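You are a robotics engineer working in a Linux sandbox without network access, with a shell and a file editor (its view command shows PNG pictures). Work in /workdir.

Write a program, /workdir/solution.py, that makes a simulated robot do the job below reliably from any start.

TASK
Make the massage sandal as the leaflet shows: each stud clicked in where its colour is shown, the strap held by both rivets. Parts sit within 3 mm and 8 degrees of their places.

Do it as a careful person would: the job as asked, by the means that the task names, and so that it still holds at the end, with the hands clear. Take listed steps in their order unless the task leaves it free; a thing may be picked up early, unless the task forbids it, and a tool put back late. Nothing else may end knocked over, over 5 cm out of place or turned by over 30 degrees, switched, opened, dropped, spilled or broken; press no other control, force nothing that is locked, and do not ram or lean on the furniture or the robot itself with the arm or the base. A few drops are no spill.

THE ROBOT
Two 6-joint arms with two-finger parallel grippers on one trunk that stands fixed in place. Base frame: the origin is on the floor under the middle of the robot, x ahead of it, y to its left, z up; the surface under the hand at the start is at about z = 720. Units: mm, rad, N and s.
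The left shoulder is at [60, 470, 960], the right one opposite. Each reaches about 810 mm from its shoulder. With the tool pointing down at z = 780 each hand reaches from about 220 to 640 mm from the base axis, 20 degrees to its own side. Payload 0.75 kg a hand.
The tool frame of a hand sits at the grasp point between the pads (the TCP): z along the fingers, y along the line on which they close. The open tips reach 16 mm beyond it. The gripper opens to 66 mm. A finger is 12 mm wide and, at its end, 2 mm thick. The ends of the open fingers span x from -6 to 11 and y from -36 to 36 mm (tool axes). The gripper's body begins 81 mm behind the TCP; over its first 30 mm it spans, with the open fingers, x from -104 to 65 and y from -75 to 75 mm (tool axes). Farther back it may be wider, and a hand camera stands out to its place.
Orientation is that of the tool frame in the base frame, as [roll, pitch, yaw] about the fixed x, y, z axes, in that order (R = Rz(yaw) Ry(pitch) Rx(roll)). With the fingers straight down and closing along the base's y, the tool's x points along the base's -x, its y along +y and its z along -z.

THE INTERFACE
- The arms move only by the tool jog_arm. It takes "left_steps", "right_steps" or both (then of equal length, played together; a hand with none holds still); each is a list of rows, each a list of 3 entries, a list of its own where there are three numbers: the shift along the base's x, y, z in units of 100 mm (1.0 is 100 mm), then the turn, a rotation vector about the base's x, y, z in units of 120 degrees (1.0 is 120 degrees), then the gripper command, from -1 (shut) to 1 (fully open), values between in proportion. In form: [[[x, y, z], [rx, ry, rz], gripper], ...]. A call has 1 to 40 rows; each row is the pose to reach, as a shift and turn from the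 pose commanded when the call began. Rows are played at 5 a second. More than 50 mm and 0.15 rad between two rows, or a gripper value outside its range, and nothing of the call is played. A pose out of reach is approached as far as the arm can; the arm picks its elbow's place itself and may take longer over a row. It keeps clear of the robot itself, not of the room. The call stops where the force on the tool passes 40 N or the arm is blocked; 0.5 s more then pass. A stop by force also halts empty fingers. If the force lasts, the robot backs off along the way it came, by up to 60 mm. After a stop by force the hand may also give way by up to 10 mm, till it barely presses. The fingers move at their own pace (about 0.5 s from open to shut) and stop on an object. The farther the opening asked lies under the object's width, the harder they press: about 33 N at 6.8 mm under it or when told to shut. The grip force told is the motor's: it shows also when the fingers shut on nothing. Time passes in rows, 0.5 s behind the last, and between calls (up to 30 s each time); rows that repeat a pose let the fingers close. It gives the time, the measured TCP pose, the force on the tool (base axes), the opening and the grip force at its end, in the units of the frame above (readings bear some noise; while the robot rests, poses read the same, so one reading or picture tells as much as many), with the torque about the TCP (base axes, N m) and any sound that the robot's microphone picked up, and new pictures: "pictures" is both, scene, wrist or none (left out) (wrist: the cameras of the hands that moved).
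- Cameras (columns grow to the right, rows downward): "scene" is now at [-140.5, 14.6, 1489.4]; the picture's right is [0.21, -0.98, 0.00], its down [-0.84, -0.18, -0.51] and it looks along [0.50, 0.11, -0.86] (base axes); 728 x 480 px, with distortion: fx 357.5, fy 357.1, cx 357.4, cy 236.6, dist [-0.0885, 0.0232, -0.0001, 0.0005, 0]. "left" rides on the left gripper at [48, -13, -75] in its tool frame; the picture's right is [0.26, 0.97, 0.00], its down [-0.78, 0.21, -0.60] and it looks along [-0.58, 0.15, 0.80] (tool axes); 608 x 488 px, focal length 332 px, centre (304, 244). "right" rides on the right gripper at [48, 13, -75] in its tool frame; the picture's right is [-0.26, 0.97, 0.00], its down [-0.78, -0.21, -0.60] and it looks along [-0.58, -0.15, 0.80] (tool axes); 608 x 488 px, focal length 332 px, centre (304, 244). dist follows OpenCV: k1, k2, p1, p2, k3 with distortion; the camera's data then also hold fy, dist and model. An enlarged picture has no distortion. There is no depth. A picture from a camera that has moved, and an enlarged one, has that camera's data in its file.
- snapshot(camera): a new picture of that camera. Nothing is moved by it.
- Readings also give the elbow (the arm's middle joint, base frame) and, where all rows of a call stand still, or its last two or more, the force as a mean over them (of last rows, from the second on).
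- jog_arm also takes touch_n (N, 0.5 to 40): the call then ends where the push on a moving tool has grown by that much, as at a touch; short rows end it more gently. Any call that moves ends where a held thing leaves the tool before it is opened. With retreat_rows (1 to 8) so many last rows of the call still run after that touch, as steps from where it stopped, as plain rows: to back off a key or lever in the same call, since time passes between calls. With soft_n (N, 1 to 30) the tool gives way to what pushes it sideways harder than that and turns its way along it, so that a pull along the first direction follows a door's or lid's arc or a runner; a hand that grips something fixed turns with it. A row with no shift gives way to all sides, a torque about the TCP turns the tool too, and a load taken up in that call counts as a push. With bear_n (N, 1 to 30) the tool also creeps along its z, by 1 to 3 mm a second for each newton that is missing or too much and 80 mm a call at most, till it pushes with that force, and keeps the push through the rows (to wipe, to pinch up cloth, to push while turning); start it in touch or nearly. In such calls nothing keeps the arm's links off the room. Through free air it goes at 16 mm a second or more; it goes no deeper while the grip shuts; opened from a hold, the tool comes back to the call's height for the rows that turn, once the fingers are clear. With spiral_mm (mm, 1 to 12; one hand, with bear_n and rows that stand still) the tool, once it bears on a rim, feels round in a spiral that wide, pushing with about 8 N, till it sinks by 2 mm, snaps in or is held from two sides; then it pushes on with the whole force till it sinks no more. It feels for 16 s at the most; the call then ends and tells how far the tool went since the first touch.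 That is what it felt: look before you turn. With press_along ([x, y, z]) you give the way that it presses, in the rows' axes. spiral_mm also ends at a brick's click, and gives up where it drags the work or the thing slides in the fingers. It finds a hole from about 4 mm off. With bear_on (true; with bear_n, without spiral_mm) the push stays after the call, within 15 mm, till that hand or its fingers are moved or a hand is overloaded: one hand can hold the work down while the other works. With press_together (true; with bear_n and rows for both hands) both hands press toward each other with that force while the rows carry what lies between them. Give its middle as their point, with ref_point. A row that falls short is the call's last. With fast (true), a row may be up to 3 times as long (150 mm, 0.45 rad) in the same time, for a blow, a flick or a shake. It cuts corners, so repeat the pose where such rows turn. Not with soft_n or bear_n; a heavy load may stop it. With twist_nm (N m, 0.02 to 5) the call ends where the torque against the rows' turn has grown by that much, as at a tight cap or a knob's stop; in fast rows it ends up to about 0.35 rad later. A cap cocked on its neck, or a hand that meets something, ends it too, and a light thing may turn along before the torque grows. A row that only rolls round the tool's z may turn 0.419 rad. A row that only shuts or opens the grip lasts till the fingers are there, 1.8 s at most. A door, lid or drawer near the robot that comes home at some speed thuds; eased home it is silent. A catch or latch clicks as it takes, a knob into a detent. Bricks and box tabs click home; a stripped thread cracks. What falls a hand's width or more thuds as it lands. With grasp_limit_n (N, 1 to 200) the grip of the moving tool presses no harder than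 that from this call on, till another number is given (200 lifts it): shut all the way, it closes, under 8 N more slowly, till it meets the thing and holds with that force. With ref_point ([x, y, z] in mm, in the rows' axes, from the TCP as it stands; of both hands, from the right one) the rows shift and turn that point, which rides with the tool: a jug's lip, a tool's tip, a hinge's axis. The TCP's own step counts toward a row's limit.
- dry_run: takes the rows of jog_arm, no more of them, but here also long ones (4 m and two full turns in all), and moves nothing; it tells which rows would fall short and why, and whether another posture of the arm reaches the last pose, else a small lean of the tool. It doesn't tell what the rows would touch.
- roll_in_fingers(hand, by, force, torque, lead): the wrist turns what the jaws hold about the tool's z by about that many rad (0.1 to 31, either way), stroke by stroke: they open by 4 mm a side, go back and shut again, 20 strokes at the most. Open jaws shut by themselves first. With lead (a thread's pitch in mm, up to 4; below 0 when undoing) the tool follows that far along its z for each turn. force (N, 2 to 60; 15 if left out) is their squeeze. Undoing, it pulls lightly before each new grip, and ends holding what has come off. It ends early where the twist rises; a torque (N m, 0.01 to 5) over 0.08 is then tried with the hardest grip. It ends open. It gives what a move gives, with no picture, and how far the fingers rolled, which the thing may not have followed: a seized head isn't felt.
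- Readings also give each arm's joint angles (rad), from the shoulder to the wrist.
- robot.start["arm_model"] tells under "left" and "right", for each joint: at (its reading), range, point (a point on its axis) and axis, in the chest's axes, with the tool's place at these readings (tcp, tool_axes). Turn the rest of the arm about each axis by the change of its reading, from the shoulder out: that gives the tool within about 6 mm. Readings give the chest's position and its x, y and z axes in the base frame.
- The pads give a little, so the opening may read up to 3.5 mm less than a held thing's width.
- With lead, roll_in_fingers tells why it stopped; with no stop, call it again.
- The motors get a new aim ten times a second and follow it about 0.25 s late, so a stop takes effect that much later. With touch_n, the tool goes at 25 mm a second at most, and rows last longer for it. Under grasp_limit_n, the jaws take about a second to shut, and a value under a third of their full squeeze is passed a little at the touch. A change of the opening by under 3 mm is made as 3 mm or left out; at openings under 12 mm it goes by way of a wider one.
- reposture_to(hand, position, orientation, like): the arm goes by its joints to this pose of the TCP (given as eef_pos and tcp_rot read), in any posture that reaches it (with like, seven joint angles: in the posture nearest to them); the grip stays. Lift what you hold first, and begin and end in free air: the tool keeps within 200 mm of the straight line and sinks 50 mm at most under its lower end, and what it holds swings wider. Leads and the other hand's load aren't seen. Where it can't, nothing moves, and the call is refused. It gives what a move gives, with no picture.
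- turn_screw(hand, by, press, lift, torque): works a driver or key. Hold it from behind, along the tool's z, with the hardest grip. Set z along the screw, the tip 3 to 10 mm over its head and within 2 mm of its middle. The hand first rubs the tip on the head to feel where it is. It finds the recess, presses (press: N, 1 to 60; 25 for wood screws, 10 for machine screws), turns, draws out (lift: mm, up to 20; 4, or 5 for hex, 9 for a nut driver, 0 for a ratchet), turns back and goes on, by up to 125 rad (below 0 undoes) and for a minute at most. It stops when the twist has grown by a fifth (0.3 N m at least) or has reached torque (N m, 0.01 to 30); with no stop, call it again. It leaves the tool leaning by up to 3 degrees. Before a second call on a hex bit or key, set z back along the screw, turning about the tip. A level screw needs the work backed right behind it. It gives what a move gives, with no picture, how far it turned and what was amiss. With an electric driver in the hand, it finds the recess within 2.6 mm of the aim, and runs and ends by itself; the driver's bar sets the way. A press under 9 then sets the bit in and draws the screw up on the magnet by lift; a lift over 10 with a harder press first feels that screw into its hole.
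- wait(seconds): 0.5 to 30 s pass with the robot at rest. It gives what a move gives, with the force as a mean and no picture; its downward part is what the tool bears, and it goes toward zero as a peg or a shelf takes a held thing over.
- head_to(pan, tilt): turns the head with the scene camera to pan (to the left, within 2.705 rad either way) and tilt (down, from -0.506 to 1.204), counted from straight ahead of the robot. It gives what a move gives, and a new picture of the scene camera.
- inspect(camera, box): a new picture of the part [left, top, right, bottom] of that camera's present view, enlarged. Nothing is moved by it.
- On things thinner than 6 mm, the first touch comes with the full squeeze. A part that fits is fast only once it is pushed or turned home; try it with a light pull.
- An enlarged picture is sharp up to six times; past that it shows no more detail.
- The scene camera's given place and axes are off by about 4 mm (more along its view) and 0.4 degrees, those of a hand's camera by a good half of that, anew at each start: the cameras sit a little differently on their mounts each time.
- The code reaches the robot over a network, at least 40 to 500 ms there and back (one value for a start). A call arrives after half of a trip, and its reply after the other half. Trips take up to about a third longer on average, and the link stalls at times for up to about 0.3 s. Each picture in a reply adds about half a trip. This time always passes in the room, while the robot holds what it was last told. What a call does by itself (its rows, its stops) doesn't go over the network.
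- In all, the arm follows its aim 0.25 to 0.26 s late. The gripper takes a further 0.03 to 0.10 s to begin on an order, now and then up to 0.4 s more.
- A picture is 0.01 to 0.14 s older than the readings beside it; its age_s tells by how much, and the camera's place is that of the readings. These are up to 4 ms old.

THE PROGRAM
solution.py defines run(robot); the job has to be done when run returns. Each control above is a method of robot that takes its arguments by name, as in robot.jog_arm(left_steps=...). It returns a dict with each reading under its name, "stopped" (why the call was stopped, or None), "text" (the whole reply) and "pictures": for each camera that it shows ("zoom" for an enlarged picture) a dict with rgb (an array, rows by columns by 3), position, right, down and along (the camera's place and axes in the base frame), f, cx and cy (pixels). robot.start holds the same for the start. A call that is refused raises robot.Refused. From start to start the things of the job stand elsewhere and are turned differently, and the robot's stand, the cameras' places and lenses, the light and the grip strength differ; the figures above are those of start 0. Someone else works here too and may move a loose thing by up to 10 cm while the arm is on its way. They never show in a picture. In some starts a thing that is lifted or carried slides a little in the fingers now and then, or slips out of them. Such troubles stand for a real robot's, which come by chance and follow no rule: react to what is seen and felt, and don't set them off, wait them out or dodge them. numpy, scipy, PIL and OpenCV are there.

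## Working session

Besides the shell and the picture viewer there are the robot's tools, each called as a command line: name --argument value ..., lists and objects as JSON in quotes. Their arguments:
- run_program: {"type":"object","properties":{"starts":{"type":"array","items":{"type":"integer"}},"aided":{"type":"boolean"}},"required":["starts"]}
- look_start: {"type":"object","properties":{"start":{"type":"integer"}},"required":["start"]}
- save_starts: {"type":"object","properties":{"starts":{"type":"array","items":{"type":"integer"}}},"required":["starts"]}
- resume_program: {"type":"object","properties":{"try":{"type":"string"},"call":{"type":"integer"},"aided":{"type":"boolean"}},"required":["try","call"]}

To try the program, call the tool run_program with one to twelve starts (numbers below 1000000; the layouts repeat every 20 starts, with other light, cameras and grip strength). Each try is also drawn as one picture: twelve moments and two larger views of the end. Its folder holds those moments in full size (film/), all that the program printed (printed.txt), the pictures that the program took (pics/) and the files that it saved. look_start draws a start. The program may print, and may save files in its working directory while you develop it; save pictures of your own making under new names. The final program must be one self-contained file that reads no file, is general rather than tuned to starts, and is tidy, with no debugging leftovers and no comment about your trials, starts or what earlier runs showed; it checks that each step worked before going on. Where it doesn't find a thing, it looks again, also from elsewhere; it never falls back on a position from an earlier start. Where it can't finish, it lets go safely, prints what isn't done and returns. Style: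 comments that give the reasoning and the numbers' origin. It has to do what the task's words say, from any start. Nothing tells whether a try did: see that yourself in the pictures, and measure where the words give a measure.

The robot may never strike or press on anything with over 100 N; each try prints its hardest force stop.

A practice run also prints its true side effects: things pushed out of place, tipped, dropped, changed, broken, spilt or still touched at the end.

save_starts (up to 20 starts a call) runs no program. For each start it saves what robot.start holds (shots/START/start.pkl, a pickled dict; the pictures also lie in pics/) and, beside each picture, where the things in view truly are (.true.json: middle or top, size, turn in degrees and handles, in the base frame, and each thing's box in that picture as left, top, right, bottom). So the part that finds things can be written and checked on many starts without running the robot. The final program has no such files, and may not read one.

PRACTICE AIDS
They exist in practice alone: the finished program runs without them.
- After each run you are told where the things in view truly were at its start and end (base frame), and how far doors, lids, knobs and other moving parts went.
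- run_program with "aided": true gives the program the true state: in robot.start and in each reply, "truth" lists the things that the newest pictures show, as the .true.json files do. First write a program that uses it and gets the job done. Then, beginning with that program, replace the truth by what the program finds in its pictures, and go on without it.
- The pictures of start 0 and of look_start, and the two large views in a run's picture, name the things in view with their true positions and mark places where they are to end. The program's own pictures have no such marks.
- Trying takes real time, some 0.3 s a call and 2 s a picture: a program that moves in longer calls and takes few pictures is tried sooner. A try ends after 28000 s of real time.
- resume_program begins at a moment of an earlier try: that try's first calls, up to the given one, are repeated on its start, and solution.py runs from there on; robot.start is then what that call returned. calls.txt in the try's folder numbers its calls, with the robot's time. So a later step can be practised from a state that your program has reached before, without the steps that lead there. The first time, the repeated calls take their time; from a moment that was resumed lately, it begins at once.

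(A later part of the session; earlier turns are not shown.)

run_program --starts '[1000,1001,1002,1003,1004,1005,1006,1007,1008,1009,1014,1018]'

```text
start 1000: the program ran to its end; ended at 2254 s after 1206 calls; force stops 0; side effects: none; picture: runs/042_start1000/film.png
truly, at the start (base frame, mm): wooden sandal sole middle [501.0, 1.0, 742.0], turned -9.0 degrees; black sandal strap middle [410.0, 233.0, 763.0], turned -158.0 degrees; large red massage stud middle [504.0, 251.0, 741.0], turned -87.0 degrees; medium yellow massage stud middle [391.0, 359.0, 738.0], turned -119.0 degrees; small blue massage stud middle [470.0, -110.0, 746.0], turned -90.0 degrees; large red massage stud middle [520.0, -110.0, 747.0], turned -90.0 degrees; medium yellow massage stud middle [623.0, 327.0, 730.0], turned -3.0 degrees; small blue massage stud middle [420.0, 310.0, 746.0], turned -90.0 degrees; medium yellow massage stud middle [579.0, -147.0, 738.0], turned -137.0 degrees; large red massage stud middle [637.0, 398.0, 731.0], turned 86.0 degrees; medium yellow massage stud middle [470.0, -160.0, 746.0], turned -90.0 degrees; small blue massage stud middle [470.0, 360.0, 746.0], turned -90.0 degrees; brass rivet middle [361.0, -122.0, 736.0], turned 69.0 degrees; brass rivet middle [380.0, -173.0, 736.0], turned 88.0 degrees; grey work board middle [460.0, 100.0, 732.0], turned -90.0 degrees; pale blue toothbrush middle [765.0, 391.0, 727.0], turned 95.0 degrees
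truly, at the end (base frame, mm): wooden sandal sole middle [397.0, 138.0, 742.0], turned -52.0 degrees; black sandal strap middle [410.0, 118.0, 780.0], turned -52.0 degrees; large red massage stud middle [467.0, 87.0, 756.0], turned 149.0 degrees; medium yellow massage stud middle [418.0, 108.0, 756.0], turned 77.0 degrees; small blue massage stud middle [393.0, 138.0, 755.0], turned 0.0 degrees; large red massage stud middle [383.0, 182.0, 756.0], turned 134.0 degrees; medium yellow massage stud middle [363.0, 211.0, 756.0], turned -93.0 degrees; small blue massage stud middle [471.0, 52.0, 755.0], turned 139.0 degrees; medium yellow massage stud middle [432.0, 63.0, 756.0], turned -103.0 degrees; large red massage stud middle [330.0, 225.0, 756.0], turned 142.0 degrees; medium yellow massage stud middle [355.0, 158.0, 756.0], turned 176.0 degrees; small blue massage stud middle [334.0, 188.0, 755.0], turned -128.0 degrees; brass rivet middle [424.0, 164.0, 756.0], turned 76.0 degrees; brass rivet middle [362.0, 116.0, 756.0], turned 78.0 degrees
Did not work: the brass part has swung in the fingers
Done: ten studs and both rivets have clicked in.

start 1001: the program ran to its end; ended at 2088 s after 972 calls; force stops 0; side effects: none; picture: runs/042_start1001/film.png
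truly, at the start (base frame, mm): wooden sandal sole middle [472.0, 0.0, 742.0], turned -90.0 degrees; black sandal strap middle [339.0, 54.0, 763.0], turned -18.0 degrees; large red massage stud middle [420.0, 210.0, 747.0], turned -90.0 degrees; medium yellow massage stud middle [370.0, 260.0, 746.0], turned -90.0 degrees; small blue massage stud middle [420.0, -210.0, 746.0], turned -90.0 degrees; large red massage stud middle [540.0, -210.0, 740.0], turned 88.0 degrees; medium yellow massage stud middle [537.0, 178.0, 738.0], turned -80.0 degrees; small blue massage stud middle [384.0, 155.0, 736.0], turned 49.0 degrees; medium yellow massage stud middle [517.0, -245.0, 738.0], turned -35.0 degrees; large red massage stud middle [488.0, 319.0, 741.0], turned 81.0 degrees; medium yellow massage stud middle [434.0, -305.0, 738.0], turned 5.0 degrees; small blue massage stud middle [420.0, 260.0, 746.0], turned -90.0 degrees; brass rivet middle [335.0, -180.0, 736.0], turned 5.0 degrees; brass rivet middle [310.0, -242.0, 736.0], turned 19.0 degrees; grey work board middle [410.0, 0.0, 732.0], turned -90.0 degrees; pale blue toothbrush middle [715.0, 291.0, 727.0], turned 95.0 degrees
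truly, at the end (base frame, mm): wooden sandal sole middle [399.0, -58.0, 742.0], turned -52.0 degrees; black sandal strap middle [412.0, -78.0, 780.0], turned -52.0 degrees; large red massage stud middle [332.0, 29.0, 756.0], turned -135.0 degrees; medium yellow massage stud middle [366.0, 15.0, 756.0], turned 148.0 degrees; small blue massage stud middle [473.0, -144.0, 755.0], turned -104.0 degrees; large red massage stud middle [469.0, -109.0, 756.0], turned -60.0 degrees; medium yellow massage stud middle [357.0, -38.0, 756.0], turned 63.0 degrees; small blue massage stud middle [395.0, -58.0, 755.0], turned 174.0 degrees; medium yellow massage stud middle [434.0, -133.0, 756.0], turned -103.0 degrees; large red massage stud middle [385.0, -14.0, 756.0], turned -6.0 degrees; medium yellow massage stud middle [420.0, -88.0, 756.0], turned -167.0 degrees; small blue massage stud middle [336.0, -8.0, 755.0], turned 120.0 degrees; brass rivet middle [364.0, -80.0, 756.0], turned 123.0 degrees; brass rivet middle [426.0, -32.0, 756.0], turned -180.0 degrees
Did not work: the right arm cannot go that way
Done: ten studs and both rivets have clicked in.

start 1002: the program ran to its end; ended at 1562 s after 867 calls; force stops 1, the hardest at 40 N; side effects: none; picture: runs/042_start1002/film.png
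truly, at the start (base frame, mm): wooden sandal sole middle [471.0, 10.0, 742.0], turned -91.0 degrees; black sandal strap middle [308.0, 48.0, 763.0], turned -58.0 degrees; large red massage stud middle [397.0, 186.0, 741.0], turned -123.0 degrees; medium yellow massage stud middle [336.0, 274.0, 738.0], turned -139.0 degrees; small blue massage stud middle [415.0, -199.0, 746.0], turned -91.0 degrees; large red massage stud middle [508.0, -199.0, 741.0], turned 17.0 degrees; medium yellow massage stud middle [472.0, 220.0, 746.0], turned -91.0 degrees; small blue massage stud middle [322.0, 181.0, 736.0], turned 172.0 degrees; medium yellow massage stud middle [563.0, -219.0, 730.0], turned 25.0 degrees; large red massage stud middle [538.0, 252.0, 741.0], turned -135.0 degrees; medium yellow massage stud middle [404.0, -288.0, 738.0], turned -125.0 degrees; small blue massage stud middle [434.0, 317.0, 736.0], turned -63.0 degrees; brass rivet middle [365.0, -198.0, 743.0], turned -91.0 degrees; brass rivet middle [334.0, -216.0, 736.0], turned 134.0 degrees; grey work board middle [409.0, 11.0, 732.0], turned -91.0 degrees; black right sandal middle [716.0, 460.0, 760.0], turned 136.0 degrees
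truly, at the end (base frame, mm): wooden sandal sole middle [365.0, -21.0, 742.0], turned -71.0 degrees; black sandal strap middle [372.0, -45.0, 780.0], turned -71.0 degrees; large red massage stud middle [330.0, 83.0, 756.0], turned -148.0 degrees; medium yellow massage stud middle [375.0, -57.0, 756.0], turned 123.0 degrees; small blue massage stud middle [361.0, -20.0, 755.0], turned 173.0 degrees; large red massage stud middle [414.0, -92.0, 756.0], turned 17.0 degrees; medium yellow massage stud middle [357.0, 58.0, 756.0], turned -138.0 degrees; small blue massage stud middle [407.0, -127.0, 755.0], turned -167.0 degrees; medium yellow massage stud middle [332.0, 11.0, 756.0], turned 62.0 degrees; large red massage stud middle [366.0, 25.0, 756.0], turned 167.0 degrees; medium yellow massage stud middle [374.0, -104.0, 756.0], turned -49.0 degrees; small blue massage stud middle [322.0, 47.0, 755.0], turned 85.0 degrees; brass rivet middle [399.0, -6.0, 756.0], turned 29.0 degrees; brass rivet middle [325.0, -31.0, 756.0], turned 135.0 degrees
Did not work: no part that is still needed can be taken
Done: ten studs and both rivets have clicked in.

start 1003: the program ran to its end; ended at 1940 s after 1059 calls; force stops 0; side effects: none; picture: runs/042_start1003/film.png
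truly, at the start (base frame, mm): wooden sandal sole middle [539.0, -217.0, 742.0], turned -59.0 degrees; black sandal strap middle [311.0, -166.0, 763.0], turned 83.0 degrees; large red massage stud middle [395.0, -26.0, 741.0], turned 108.0 degrees; medium yellow massage stud middle [329.0, 35.0, 738.0], turned -56.0 degrees; small blue massage stud middle [420.0, -410.0, 746.0], turned -90.0 degrees; large red massage stud middle [470.0, -410.0, 747.0], turned -90.0 degrees; medium yellow massage stud middle [470.0, 10.0, 746.0], turned -90.0 degrees; small blue massage stud middle [297.0, -29.0, 736.0], turned 19.0 degrees; medium yellow massage stud middle [509.0, -469.0, 738.0], turned 0.0 degrees; large red massage stud middle [437.0, 189.0, 730.0], turned 61.0 degrees; medium yellow massage stud middle [420.0, -460.0, 746.0], turned -90.0 degrees; small blue massage stud middle [392.0, 107.0, 736.0], turned -88.0 degrees; brass rivet middle [311.0, -443.0, 736.0], turned -60.0 degrees; brass rivet middle [315.0, -477.0, 736.0], turned 53.0 degrees; grey work board middle [410.0, -200.0, 732.0], turned -90.0 degrees; cream brush cup middle [610.0, -570.0, 768.0], turned -90.0 degrees
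truly, at the end (base frame, mm): wooden sandal sole middle [325.0, -140.0, 742.0], turned -79.0 degrees; black sandal strap middle [328.0, -164.0, 780.0], turned -80.0 degrees; large red massage stud middle [333.0, -95.0, 756.0], turned 134.0 degrees; medium yellow massage stud middle [328.0, -60.0, 756.0], turned -95.0 degrees; small blue massage stud middle [322.0, -138.0, 755.0], turned -131.0 degrees; large red massage stud middle [364.0, -217.0, 756.0], turned -66.0 degrees; medium yellow massage stud middle [330.0, -177.0, 756.0], turned -46.0 degrees; small blue massage stud middle [292.0, -67.0, 755.0], turned -62.0 degrees; medium yellow massage stud middle [297.0, -104.0, 756.0], turned -61.0 degrees; large red massage stud middle [304.0, -32.0, 756.0], turned -30.0 degrees; medium yellow massage stud middle [323.0, -223.0, 756.0], turned -59.0 degrees; small blue massage stud middle [353.0, -251.0, 755.0], turned -77.0 degrees; brass rivet middle [361.0, -129.0, 756.0], turned 115.0 degrees; brass rivet middle [284.0, -144.0, 756.0], turned 106.0 degrees
Did not work: the strap is not where it was
Done: ten studs and both rivets have clicked in.

start 1004: the program ran to its end; ended at 2149 s after 958 calls; force stops 0; side effects: none; picture: runs/042_start1004/film.png
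truly, at the start (base frame, mm): wooden sandal sole middle [458.0, -64.0, 742.0], turned -7.0 degrees; black sandal strap middle [362.0, 80.0, 763.0], turned 51.0 degrees; large red massage stud middle [435.0, 217.0, 741.0], turned -10.0 degrees; medium yellow massage stud middle [346.0, 359.0, 738.0], turned 49.0 degrees; small blue massage stud middle [420.0, -160.0, 746.0], turned -90.0 degrees; large red massage stud middle [539.0, -185.0, 741.0], turned 83.0 degrees; medium yellow massage stud middle [500.0, 232.0, 738.0], turned 6.0 degrees; small blue massage stud middle [329.0, 271.0, 736.0], turned 29.0 degrees; medium yellow massage stud middle [536.0, -242.0, 738.0], turned -96.0 degrees; large red massage stud middle [503.0, 348.0, 741.0], turned -32.0 degrees; medium yellow massage stud middle [447.0, -245.0, 738.0], turned 84.0 degrees; small blue massage stud middle [448.0, 366.0, 736.0], turned 30.0 degrees; brass rivet middle [370.0, -160.0, 743.0], turned -90.0 degrees; brass rivet middle [396.0, -262.0, 736.0], turned 14.0 degrees; grey work board middle [410.0, 50.0, 732.0], turned -90.0 degrees; pale blue toothbrush middle [715.0, 341.0, 727.0], turned 95.0 degrees
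truly, at the end (base frame, mm): wooden sandal sole middle [383.0, -47.0, 742.0], turned -16.0 degrees; black sandal strap middle [406.0, -56.0, 780.0], turned -15.0 degrees; large red massage stud middle [346.0, -20.0, 756.0], turned -114.0 degrees; small blue massage stud middle [380.0, -49.0, 755.0], turned 34.0 degrees; large red massage stud middle [277.0, -17.0, 756.0], turned 126.0 degrees; medium yellow massage stud middle [418.0, -59.0, 756.0], turned 100.0 degrees; small blue massage stud middle [494.0, -72.0, 755.0], turned -142.0 degrees; medium yellow massage stud middle [313.0, -9.0, 756.0], turned 58.0 degrees; large red massage stud middle [469.0, -46.0, 756.0], turned -112.0 degrees; medium yellow massage stud middle [338.0, -56.0, 756.0], turned -90.0 degrees; small blue massage stud middle [303.0, -44.0, 755.0], turned 41.0 degrees; brass rivet middle [368.0, -86.0, 756.0], turned 128.0 degrees; brass rivet middle [389.0, -10.0, 756.0], turned -166.0 degrees; horsehair polish brush middle [600.0, -630.0, 738.0], turned -78.0 degrees
Did not work: a red part is not where it was
Did not work: a blue part is not where it was
Did not work: a blue part is not where it was
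Did not work: it is not where it was
Done: ten studs and both rivets have clicked in.

start 1005: the program ran to its end; ended at 2015 s after 1155 calls; force stops 0; side effects: none; picture: runs/042_start1005/film.png
truly, at the start (base frame, mm): wooden sandal sole middle [596.0, -133.0, 742.0], turned 69.0 degrees; black sandal strap middle [392.0, -39.0, 763.0], turned -19.0 degrees; large red massage stud middle [472.0, 100.0, 747.0], turned -91.0 degrees; medium yellow massage stud middle [362.0, 169.0, 738.0], turned -58.0 degrees; small blue massage stud middle [468.0, -320.0, 746.0], turned -91.0 degrees; large red massage stud middle [588.0, -321.0, 740.0], turned 89.0 degrees; medium yellow massage stud middle [528.0, 66.0, 738.0], turned 10.0 degrees; small blue massage stud middle [359.0, 132.0, 736.0], turned -90.0 degrees; medium yellow massage stud middle [507.0, -397.0, 737.0], turned -20.0 degrees; large red massage stud middle [549.0, 193.0, 741.0], turned 79.0 degrees; medium yellow massage stud middle [454.0, -409.0, 738.0], turned -19.0 degrees; small blue massage stud middle [478.0, 197.0, 736.0], turned 51.0 degrees; brass rivet middle [357.0, -322.0, 736.0], turned -74.0 degrees; brass rivet middle [363.0, -390.0, 736.0], turned -70.0 degrees; grey work board middle [460.0, -110.0, 732.0], turned -91.0 degrees
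truly, at the end (base frame, mm): wooden sandal sole middle [374.0, -37.0, 742.0], turned -63.0 degrees; black sandal strap middle [383.0, -59.0, 780.0], turned -64.0 degrees; large red massage stud middle [368.0, 9.0, 756.0], turned -103.0 degrees; medium yellow massage stud middle [389.0, -70.0, 756.0], turned -179.0 degrees; small blue massage stud middle [321.0, 25.0, 755.0], turned 173.0 degrees; large red massage stud middle [433.0, -99.0, 756.0], turned -47.0 degrees; medium yellow massage stud middle [394.0, -117.0, 756.0], turned 120.0 degrees; small blue massage stud middle [370.0, -36.0, 755.0], turned 92.0 degrees; medium yellow massage stud middle [336.0, -9.0, 756.0], turned 16.0 degrees; large red massage stud middle [324.0, 62.0, 756.0], turned 86.0 degrees; medium yellow massage stud middle [354.0, 41.0, 756.0], turned -89.0 degrees; small blue massage stud middle [431.0, -135.0, 755.0], turned -103.0 degrees; brass rivet middle [405.0, -16.0, 756.0], turned 133.0 degrees; brass rivet middle [335.0, -51.0, 756.0], turned 62.0 degrees
Did not work: no part that is still needed can be taken
Did not work: the fingers do not get round a yellow part
Did not work: the fingers do not get round a yellow part
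Did not work: the fingers do not get round a yellow part
Did not work: the fingers do not get round a yellow part
Did not work: it slipped out of the right hand
Done: ten studs and both rivets have clicked in.

start 1006: the program ran to its end; ended at 1745 s after 860 calls; force stops 0; side effects: none; picture: runs/042_start1006/film.png
truly, at the start (base frame, mm): wooden sandal sole middle [581.0, -55.0, 742.0], turned -49.0 degrees; black sandal strap middle [340.0, -20.0, 763.0], turned -20.0 degrees; large red massage stud middle [476.0, 116.0, 741.0], turned -103.0 degrees; medium yellow massage stud middle [395.0, 252.0, 738.0], turned -125.0 degrees; small blue massage stud middle [470.0, -260.0, 746.0], turned -90.0 degrees; large red massage stud middle [565.0, -263.0, 741.0], turned -169.0 degrees; medium yellow massage stud middle [574.0, 125.0, 738.0], turned -131.0 degrees; small blue massage stud middle [365.0, 132.0, 736.0], turned -57.0 degrees; medium yellow massage stud middle [545.0, -351.0, 738.0], turned 31.0 degrees; large red massage stud middle [578.0, 187.0, 741.0], turned -81.0 degrees; medium yellow massage stud middle [470.0, -310.0, 746.0], turned -90.0 degrees; small blue massage stud middle [470.0, 210.0, 746.0], turned -90.0 degrees; brass rivet middle [420.0, -260.0, 743.0], turned -90.0 degrees; brass rivet middle [358.0, -352.0, 736.0], turned 0.0 degrees; grey work board middle [460.0, -50.0, 732.0], turned -90.0 degrees
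truly, at the end (base frame, mm): wooden sandal sole middle [414.0, -40.0, 742.0], turned -48.0 degrees; black sandal strap middle [429.0, -59.0, 780.0], turned -49.0 degrees; large red massage stud middle [398.0, 3.0, 756.0], turned -105.0 degrees; medium yellow massage stud middle [376.0, 31.0, 756.0], turned 58.0 degrees; small blue massage stud middle [411.0, -40.0, 755.0], turned 179.0 degrees; large red massage stud middle [487.0, -86.0, 756.0], turned -58.0 degrees; medium yellow massage stud middle [437.0, -68.0, 756.0], turned -138.0 degrees; small blue massage stud middle [494.0, -121.0, 755.0], turned -75.0 degrees; medium yellow massage stud middle [454.0, -112.0, 756.0], turned -76.0 degrees; large red massage stud middle [341.0, 43.0, 756.0], turned -44.0 degrees; medium yellow massage stud middle [371.0, -23.0, 756.0], turned -158.0 degrees; small blue massage stud middle [348.0, 6.0, 755.0], turned -127.0 degrees; brass rivet middle [381.0, -64.0, 756.0], turned 125.0 degrees; brass rivet middle [439.0, -12.0, 756.0], turned -179.0 degrees
Done: ten studs and both rivets have clicked in.

start 1007: the program ran to its end; ended at 2656 s after 1199 calls; force stops 0; side effects: none; picture: runs/042_start1007/film.png
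truly, at the start (base frame, mm): wooden sandal sole middle [541.0, -145.0, 742.0], turned -131.0 degrees; black sandal strap middle [321.0, -125.0, 763.0], turned -143.0 degrees; large red massage stud middle [417.0, 40.0, 740.0], turned 0.0 degrees; medium yellow massage stud middle [340.0, 168.0, 738.0], turned -114.0 degrees; small blue massage stud middle [420.0, -310.0, 746.0], turned -90.0 degrees; large red massage stud middle [517.0, -311.0, 741.0], turned 73.0 degrees; medium yellow massage stud middle [513.0, 135.0, 738.0], turned -65.0 degrees; small blue massage stud middle [377.0, 20.0, 736.0], turned -60.0 degrees; medium yellow massage stud middle [464.0, -396.0, 738.0], turned -86.0 degrees; large red massage stud middle [519.0, 182.0, 741.0], turned -91.0 degrees; medium yellow massage stud middle [420.0, -360.0, 746.0], turned -90.0 degrees; small blue massage stud middle [420.0, 160.0, 746.0], turned -90.0 degrees; brass rivet middle [311.0, -326.0, 736.0], turned -56.0 degrees; brass rivet middle [391.0, -399.0, 736.0], turned -8.0 degrees; grey work board middle [410.0, -100.0, 732.0], turned -90.0 degrees; cream brush cup middle [610.0, -470.0, 768.0], turned -90.0 degrees
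truly, at the end (base frame, mm): wooden sandal sole middle [385.0, -149.0, 742.0], turned -154.0 degrees; black sandal strap middle [363.0, -158.0, 780.0], turned -154.0 degrees; large red massage stud middle [484.0, -101.0, 756.0], turned 81.0 degrees; medium yellow massage stud middle [305.0, -169.0, 756.0], turned 127.0 degrees; small blue massage stud middle [447.0, -98.0, 755.0], turned 175.0 degrees; large red massage stud middle [322.0, -207.0, 756.0], turned 78.0 degrees; medium yellow massage stud middle [351.0, -164.0, 756.0], turned -54.0 degrees; small blue massage stud middle [386.0, -146.0, 755.0], turned -70.0 degrees; medium yellow massage stud middle [463.0, -131.0, 756.0], turned -69.0 degrees; large red massage stud middle [431.0, -144.0, 756.0], turned -171.0 degrees; medium yellow massage stud middle [413.0, -112.0, 756.0], turned -39.0 degrees; small blue massage stud middle [286.0, -205.0, 755.0], turned 158.0 degrees; brass rivet middle [405.0, -181.0, 756.0], turned -38.0 degrees; brass rivet middle [342.0, -197.0, 759.0], turned 113.0 degrees
Did not work: the fingers missed a yellow part
Did not work: the brass part has swung in the fingers
Did not work: the brass part has swung in the fingers
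Did not work: the brass part has swung in the fingers
Did not work: no part that is still needed can be taken
Did not work: no part that is still needed can be taken
Did not work: no part that is still needed can be taken
Did not work: no part that is still needed can be taken
Did not work: no part that is still needed can be taken
Not done: 2 brass part(s) not clicked in

start 1008: the program ran to its end; ended at 1614 s after 882 calls; force stops 0; side effects: none; picture: runs/042_start1008/film.png
truly, at the start (base frame, mm): wooden sandal sole middle [522.0, -50.0, 742.0], turned -90.0 degrees; black sandal strap middle [400.0, -64.0, 763.0], turned -178.0 degrees; large red massage stud middle [493.0, 123.0, 741.0], turned -145.0 degrees; medium yellow massage stud middle [335.0, 192.0, 738.0], turned 60.0 degrees; small blue massage stud middle [470.0, -260.0, 746.0], turned -90.0 degrees; large red massage stud middle [572.0, -306.0, 741.0], turned 166.0 degrees; medium yellow massage stud middle [549.0, 154.0, 738.0], turned -62.0 degrees; small blue massage stud middle [385.0, 129.0, 736.0], turned -19.0 degrees; medium yellow massage stud middle [557.0, -349.0, 738.0], turned -47.0 degrees; large red massage stud middle [529.0, 260.0, 741.0], turned 2.0 degrees; medium yellow massage stud middle [495.0, -352.0, 738.0], turned -87.0 degrees; small blue massage stud middle [439.0, 269.0, 736.0], turned 31.0 degrees; brass rivet middle [420.0, -260.0, 743.0], turned -90.0 degrees; brass rivet middle [366.0, -352.0, 736.0], turned -34.0 degrees; grey work board middle [460.0, -50.0, 732.0], turned -90.0 degrees
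truly, at the end (base frame, mm): wooden sandal sole middle [389.0, -105.0, 742.0], turned -109.0 degrees; black sandal strap middle [380.0, -127.0, 780.0], turned -109.0 degrees; large red massage stud middle [418.0, -69.0, 756.0], turned -122.0 degrees; medium yellow massage stud middle [431.0, -37.0, 756.0], turned -105.0 degrees; small blue massage stud middle [358.0, -215.0, 755.0], turned 167.0 degrees; large red massage stud middle [385.0, -191.0, 756.0], turned -76.0 degrees; medium yellow massage stud middle [382.0, -59.0, 756.0], turned -180.0 degrees; small blue massage stud middle [396.0, -25.0, 755.0], turned 178.0 degrees; medium yellow massage stud middle [375.0, -139.0, 756.0], turned -54.0 degrees; large red massage stud middle [424.0, 0.0, 756.0], turned -35.0 degrees; medium yellow massage stud middle [346.0, -176.0, 756.0], turned 106.0 degrees; small blue massage stud middle [387.0, -102.0, 755.0], turned 165.0 degrees; brass rivet middle [425.0, -113.0, 756.0], turned 60.0 degrees; brass rivet middle [351.0, -88.0, 756.0], turned 108.0 degrees
Done: ten studs and both rivets have clicked in.

start 1009: the program ran to its end; ended at 2266 s after 1011 calls; force stops 0; side effects: none; picture: runs/042_start1009/film.png
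truly, at the start (base frame, mm): wooden sandal sole middle [535.0, -190.0, 742.0], turned -174.0 degrees; black sandal strap middle [383.0, -41.0, 763.0], turned 27.0 degrees; large red massage stud middle [477.0, 108.0, 747.0], turned -90.0 degrees; medium yellow massage stud middle [316.0, 130.0, 730.0], turned 180.0 degrees; small blue massage stud middle [474.0, -312.0, 746.0], turned -90.0 degrees; large red massage stud middle [551.0, -291.0, 741.0], turned 57.0 degrees; medium yellow massage stud middle [499.0, 67.0, 738.0], turned -107.0 degrees; small blue massage stud middle [459.0, 58.0, 736.0], turned -96.0 degrees; medium yellow massage stud middle [555.0, -352.0, 738.0], turned 65.0 degrees; large red massage stud middle [527.0, 157.0, 747.0], turned -90.0 degrees; medium yellow massage stud middle [477.0, -398.0, 738.0], turned 57.0 degrees; small blue massage stud middle [483.0, 190.0, 736.0], turned 37.0 degrees; brass rivet middle [375.0, -317.0, 736.0], turned 69.0 degrees; brass rivet middle [361.0, -376.0, 736.0], turned 64.0 degrees; grey work board middle [465.0, -102.0, 732.0], turned -90.0 degrees; cream brush cup middle [660.0, -470.0, 768.0], turned -90.0 degrees
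truly, at the end (base frame, mm): wooden sandal sole middle [381.0, -71.0, 742.0], turned -99.0 degrees; black sandal strap middle [375.0, -95.0, 780.0], turned -99.0 degrees; large red massage stud middle [399.0, 38.0, 756.0], turned 177.0 degrees; medium yellow massage stud middle [367.0, -27.0, 756.0], turned -61.0 degrees; small blue massage stud middle [375.0, 9.0, 755.0], turned 175.0 degrees; large red massage stud middle [404.0, -31.0, 756.0], turned 91.0 degrees; medium yellow massage stud middle [411.0, 3.0, 756.0], turned 73.0 degrees; small blue massage stud middle [378.0, -68.0, 755.0], turned -91.0 degrees; medium yellow massage stud middle [373.0, -107.0, 756.0], turned -31.0 degrees; large red massage stud middle [391.0, -157.0, 756.0], turned 163.0 degrees; medium yellow massage stud middle [350.0, -148.0, 756.0], turned -62.0 degrees; small blue massage stud middle [368.0, -184.0, 755.0], turned -106.0 degrees; brass rivet middle [341.0, -60.0, 756.0], turned 132.0 degrees; brass rivet middle [418.0, -73.0, 756.0], turned 106.0 degrees
Did not work: no part that is still needed can be taken
Did not work: no part that is still needed can be taken
Did not work: no part that is still needed can be taken
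Did not work: no part that is still needed can be taken
Done: ten studs and both rivets have clicked in.

start 1014: the program ran to its end; ended at 2640 s after 1197 calls; force stops 0; side effects: none; picture: runs/042_start1014/film.png
truly, at the start (base frame, mm): wooden sandal sole middle [540.0, 19.0, 742.0], turned -50.0 degrees; black sandal strap middle [313.0, 19.0, 763.0], turned -112.0 degrees; large red massage stud middle [420.0, 210.0, 747.0], turned -90.0 degrees; medium yellow massage stud middle [327.0, 285.0, 738.0], turned -126.0 degrees; small blue massage stud middle [420.0, -210.0, 746.0], turned -90.0 degrees; large red massage stud middle [517.0, -237.0, 741.0], turned -36.0 degrees; medium yellow massage stud middle [470.0, 210.0, 746.0], turned -90.0 degrees; small blue massage stud middle [273.0, 237.0, 736.0], turned 64.0 degrees; medium yellow massage stud middle [488.0, -293.0, 738.0], turned 69.0 degrees; large red massage stud middle [491.0, 312.0, 741.0], turned -63.0 degrees; medium yellow massage stud middle [420.0, -260.0, 746.0], turned -90.0 degrees; small blue massage stud middle [399.0, 306.0, 736.0], turned -141.0 degrees; brass rivet middle [370.0, -210.0, 743.0], turned -90.0 degrees; brass rivet middle [296.0, -282.0, 736.0], turned -153.0 degrees; grey work board middle [410.0, 0.0, 732.0], turned -90.0 degrees; black right sandal middle [716.0, 459.0, 760.0], turned 136.0 degrees
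truly, at the end (base frame, mm): wooden sandal sole middle [380.0, -112.0, 742.0], turned 22.0 degrees; black sandal strap middle [403.0, -104.0, 780.0], turned 22.0 degrees; large red massage stud middle [334.0, -114.0, 756.0], turned 171.0 degrees; medium yellow massage stud middle [415.0, -100.0, 756.0], turned 163.0 degrees; small blue massage stud middle [379.0, -116.0, 755.0], turned -79.0 degrees; large red massage stud middle [447.0, -58.0, 756.0], turned -135.0 degrees; medium yellow massage stud middle [301.0, -125.0, 756.0], turned 170.0 degrees; small blue massage stud middle [483.0, -63.0, 755.0], turned 101.0 degrees; medium yellow massage stud middle [350.0, -147.0, 756.0], turned -61.0 degrees; large red massage stud middle [278.0, -154.0, 756.0], turned -105.0 degrees; medium yellow massage stud middle [461.0, -98.0, 756.0], turned 162.0 degrees; small blue massage stud middle [315.0, -159.0, 755.0], turned -60.0 degrees; brass rivet middle [392.0, -151.0, 756.0], turned -167.0 degrees; brass rivet middle [362.0, -79.0, 756.0], turned -105.0 degrees
Did not work: the red part has swung in the fingers
Did not work: a yellow part is not where it was
Did not work: the red part has swung in the fingers
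Did not work: the brass part has swung in the fingers
Did not work: the brass part has swung in the fingers
Done: ten studs and both rivets have clicked in.

start 1018: the program ran to its end; ended at 2507 s after 1230 calls; force stops 0; side effects: none; picture: runs/042_start1018/film.png
truly, at the start (base frame, mm): wooden sandal sole middle [530.0, 36.0, 742.0], turned -91.0 degrees; black sandal strap middle [295.0, -21.0, 758.0], turned 97.0 degrees; large red massage stud middle [444.0, 193.0, 741.0], turned -129.0 degrees; medium yellow massage stud middle [315.0, 297.0, 738.0], turned -99.0 degrees; small blue massage stud middle [424.0, -175.0, 746.0], turned -90.0 degrees; large red massage stud middle [552.0, -172.0, 741.0], turned 127.0 degrees; medium yellow massage stud middle [505.0, 249.0, 738.0], turned 14.0 degrees; small blue massage stud middle [311.0, 198.0, 736.0], turned -93.0 degrees; medium yellow massage stud middle [522.0, -268.0, 738.0], turned -7.0 degrees; large red massage stud middle [475.0, 326.0, 741.0], turned -134.0 degrees; medium yellow massage stud middle [424.0, -225.0, 746.0], turned -90.0 degrees; small blue massage stud middle [420.0, 295.0, 746.0], turned -90.0 degrees; brass rivet middle [394.0, -150.0, 736.0], turned -63.0 degrees; brass rivet middle [328.0, -200.0, 736.0], turned 27.0 degrees; grey work board middle [412.0, 35.0, 732.0], turned -90.0 degrees
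truly, at the end (base frame, mm): wooden sandal sole middle [336.0, 17.0, 742.0], turned -60.0 degrees; black sandal strap middle [347.0, -5.0, 780.0], turned -60.0 degrees; large red massage stud middle [328.0, 62.0, 756.0], turned 12.0 degrees; medium yellow massage stud middle [361.0, -62.0, 756.0], turned -131.0 degrees; small blue massage stud middle [398.0, -78.0, 755.0], turned 153.0 degrees; large red massage stud middle [398.0, -43.0, 756.0], turned 90.0 degrees; medium yellow massage stud middle [353.0, -16.0, 756.0], turned 76.0 degrees; small blue massage stud middle [280.0, 75.0, 755.0], turned -87.0 degrees; medium yellow massage stud middle [297.0, 42.0, 756.0], turned -31.0 degrees; large red massage stud middle [281.0, 112.0, 756.0], turned 76.0 degrees; medium yellow massage stud middle [312.0, 93.0, 756.0], turned 108.0 degrees; small blue massage stud middle [332.0, 17.0, 755.0], turned 137.0 degrees; brass rivet middle [298.0, 0.0, 756.0], turned 106.0 degrees; brass rivet middle [366.0, 39.0, 756.0], turned 73.0 degrees
Did not work: the right arm cannot go that way
Did not work: the right arm cannot go that way
Done: ten studs and both rivets have clicked in.
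```

```bash
cd /workdir && cp solution.py /tmp/sol042.py && rm -rf /tmp/src042 && cp -r src /tmp/src042 && cat src/a_geom.py src/a_kit.py && ls runs/042_start1007 && ls runs/042_start1007/pics | wc -l
```

```text
"""Assembles the massage sandal of the leaflet: ten studs, the strap, two rivets."""
import collections
import functools
import itertools

import cv2
import numpy as np
from scipy.ndimage import map_coordinates
from scipy.optimize import lsq_linear
from scipy.spatial.transform import Rotation

# ---------------------------------------------------------------- geometry
UP = np.array([0.0, 0.0, 1.0])
DOWN = np.diag([-1.0, 1.0, -1.0])


def norm(v):
    return np.linalg.norm(v, axis=-1)


def unit(v):
    return np.asarray(v, float) / norm(v)


def wrap(angle):
    return (angle + np.pi) % (2 * np.pi) - np.pi


def turn(vector):
    return cv2.Rodrigues(np.asarray(vector, float))[0]


def turn_vector(matrix):
    return Rotation.from_matrix(matrix).as_rotvec()


def turn_onto(a, b):
    """The shortest turn that takes direction a to direction b."""
    axis = np.cross(a, b)
    return turn(axis * np.arctan2(norm(axis), a @ b) / (norm(axis) + 1e-12))


def rz(a):
    c, s = np.cos(a), np.sin(a)
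    return np.array([[c, -s, 0], [s, c, 0], [0, 0, 1]])


def ry(a):
    c, s = np.cos(a), np.sin(a)
    return np.array([[c, 0, s], [0, 1, 0], [-s, 0, c]])


def heading(azimuth):
    return np.array([np.cos(azimuth), np.sin(azimuth), 0.0])


def azimuth_of(v):
    return np.arctan2(v[1], v[0])


def angle_between(a, b):
    return np.arctan2(norm(np.cross(a, b)), a @ b)


def axes_along(axis):
    """Some axes whose z is this axis."""
    first = unit(np.cross(axis, np.eye(3)[np.argmin(np.abs(axis))]))
    return np.c_[first, np.cross(axis, first), axis]


def lean(azimuth, tilt):
    """Tool axes with level jaws: pointing down, tilted toward the azimuth.

    A tilt above 0 lowers the hand camera's side, one below 0 raises it."""
    return rz(azimuth) @ ry(-tilt) @ DOWN


def box(xs, ys, zs):
    return np.array(list(itertools.product(xs, ys, zs)), float)


CIRCLE = np.array([heading(a) for a in np.linspace(0, 2 * np.pi, 36, endpoint=False)])


class Failed(Exception):
    """A step did not work; the caller looks again and tries anew."""



# ---------------------------------------------------------------- the kit (mm)
# Sole frame: u from heel to toe, v to the left, origin in the middle of its top.
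# Places and sizes are measured in enlarged pictures of the parts; the colours are
# those of step 2 of the leaflet.
STUD_HOLES = [((-112, 2), 'red'), ((-80, 20), 'yellow'), ((-80, -17), 'blue'),
              ((-45, 18), 'red'), ((-43, -19), 'yellow'), ((-4, -1), 'blue'),
              ((35, 0), 'yellow'), ((81, 26), 'red'), ((79, -16), 'yellow'), ((112, 8), 'blue')]
RIVET_HOLES = [((-6, 39), 'brass'), ((-6, -39), 'brass')]
PEG_HOLES = [((18, 39), None), ((52, 39), None), ((18, -39), None), ((52, -39), None)]
HOLES = np.array([(u, v, 0.0) for (u, v), _ in STUD_HOLES + RIVET_HOLES + PEG_HOLES])
KINDS = [kind for _, kind in STUD_HOLES + RIVET_HOLES + PEG_HOLES]
HOLE_RADII = np.array([3.0 if kind else 3.5 for kind in KINDS])
LUG_HOLE = 3.35
PIN = 2.78      # radius of a stem
STUDS, RIVETS, PEGS = range(10), range(10, 12), range(12, 16)
SOLE_WIDTHS = [(-139, -3, 7), (-131, -21, 25), (-121, -31, 34), (-105, -37, 40), (-70, -40, 41),
               (-35, -43, 43), (-10, -47, 46), (15, -50, 51), (40, -52, 54), (60, -50, 56),
               (80, -47, 55), (100, -39, 51), (116, -27, 44), (127, -15, 36), (135, 3, 20)]
SOLE_EDGE = np.array([(u, right, 0.0) for u, right, _ in SOLE_WIDTHS]
                     + [(u, left, 0.0) for u, _, left in SOLE_WIDTHS[::-1]])
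TABLE, BOARD, RACK, SOLE = 720.0, 730.0, 745.0, 754.0     # heights of the tops
# Board frame: x away from the robot, y to its left, origin in the middle at z = 0.
BOARD_HALF = np.array([140.0, 320.0])
RACKS = [box((-58, 78), (y - 43, y + 43), (BOARD, RACK)) for y in (-235, 235)]
RACK_HOLES = box((-40, 10, 60), (-260, -210, 210, 260), (RACK,))
# The back of the bench is full of other things: their x and y ranges and their height.
CLUTTER = [((125, 500), (-1200, -450), 25), ((155, 500), (-1200, -325), 100),
           ((170, 500), (355, 1200), 100), ((290, 500), (-1200, 1200), 100)]

# The arms stand on a plinth that ends at this x and z of the base frame (as dry_run tells).
PLINTH_FRONT, PLINTH_TOP = 177.0, 830.0

# How each colour stands out from wood and grey, as weights on log R, log G and log B.
TINTS = {'red': (1.0, -1.4, 0.4), 'yellow': (-0.9, 2.0, -1.1), 'brass': (-0.9, 2.0, -1.1),
         'blue': (-0.6, 0.0, 0.6), 'dark': (-0.5, -0.3, 0.0)}


class Piece:
    """A convex piece of a thing, or the rim of a hole in it, as points in its frame.

    A piece with no colour only hides others."""

    def __init__(self, points, colour, solid=True):
        self.points, self.colour, self.solid = points, colour, solid

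    def at(self, position, axes):
        return position + self.points @ axes.T


class Shape:
    """A stud or rivet. The origin is the middle of the head's underside; z runs along the stem."""

    wall = 8.0      # the head is a cylinder this high under an elliptic dome

    def __init__(self, colour, radius, dome, stem, thick=PIN):
        self.radius, self.height, self.stem = radius, self.wall + dome, stem
        head = [(0, radius - 0.5), (-0.5, radius)] + [
            (-self.wall - dome * np.sin(t), radius * np.cos(t)) for t in np.linspace(0, 1.55, 9)]
        pin = [(0, thick), (stem - 1.5, thick), (stem, thick - 1)]
        self.pieces = [Piece(np.concatenate([CIRCLE * r + UP * z for z, r in rings]), colour)
                       for rings in (head, pin)]
        # The surface as rings of points about 1 mm apart, with their normals and areas.
        corners = np.array(head[::-1] + pin + [(stem, 0)])
        rings = np.array([np.r_[a + (b - a) * share, (b - a) / count] for a, b in zip(corners, corners[1:])
                          for count in [int(norm(b - a)) + 1] for share in (np.arange(count) + 0.5) / count])
        self.skin = np.concatenate([CIRCLE * r + UP * z for z, r, _, _ in rings])
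        self.normals = np.concatenate([(CIRCLE * dz - UP * dr) / np.hypot(dz, dr) for _, _, dz, dr in rings])
        self.areas = np.repeat(rings[:, 1] * norm(rings[:, 2:]), len(CIRCLE))
        self.on_pin = self.skin[:, 2] > 0

    def at(self, centre, axis):
        axes = axes_along(axis)
        return [piece.at(centre, axes) for piece in self.pieces]

    def rest_height(self, axis):
        """How high the origin is over a level surface that the stud rests on."""
        return -min(points[:, 2].min() for points in self.at(np.zeros(3), axis))


SHAPES = {kind: Shape(kind, *sizes) for kind, sizes in [
    ('red', (10, 5, 9)), ('yellow', (8, 4, 9)), ('blue', (6.5, 3.25, 9)), ('brass', (6, 1.0, 13.1, 2.66))]}

# Strap frame: the sole's, when the strap sits in its place. It is an arch on two flat
# feet. Each foot has two pegs below and ends toward the heel in a lug with a hole.
FOOT, FOOT_HALF = 4.0, 6.7  # thickness and half width of a foot
PEG = 7.0                   # length of a peg
BAND = (10.0, 59.0)         # u of the arch's edges
SLOPE = 0.2                 # its top falls toward the toe by this much a mm


def arch(u, angles, depth=0.0):
    """Points across the arch, at this depth under its stitches."""
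    side, rise = np.sign(np.cos(angles)) * np.abs(np.cos(angles)) ** 0.8, np.abs(np.sin(angles)) ** 0.8
    return np.c_[np.full(len(angles), u), (45.45 - depth) * side, 3.7 + (57.2 - SLOPE * u - depth) * rise]


def strap_pieces():
    edges = np.array([arch(u, np.linspace(0, np.pi, 17), depth) for u in BAND for depth in (0.5, 3.5)])
    band = [edges[:, k:k + 2].reshape(-1, 3) for k in range(16)]
    feet = [np.concatenate([middle + CIRCLE[::3] * FOOT_HALF for middle in box(us, (v,), (0, FOOT - 0.4))])
            for v in (39, -39) for us in ((-8, 4), (4, 52.5))]
    pegs = [HOLES[k] + np.r_[CIRCLE[::3] * 3, CIRCLE[::3] * 2.6 - UP * PEG] for k in PEGS]
    return [Piece(points, 'dark') for points in band + feet + pegs]


STRAP, LUGS = strap_pieces(), [16, 18]
STRAP_MIDDLE = np.array([30.0, 0.0, 25.0])
# Each of its two seams has 40 stitches; a stitch spans 0.8 of one of the arch's 44 sections.
STITCHES = np.array([sum(arch(u, (np.arange(2, 42) + end) * np.pi / 44) for end in (0.1, 0.9)) / 2 for u in (13.5, 55.4)])


def pieces_of(kind):
    return [] if kind is None else STRAP if kind == 'strap' else SHAPES[kind].pieces
calls.txt
film
film.png
pics
printed.txt
solution.py
970
```

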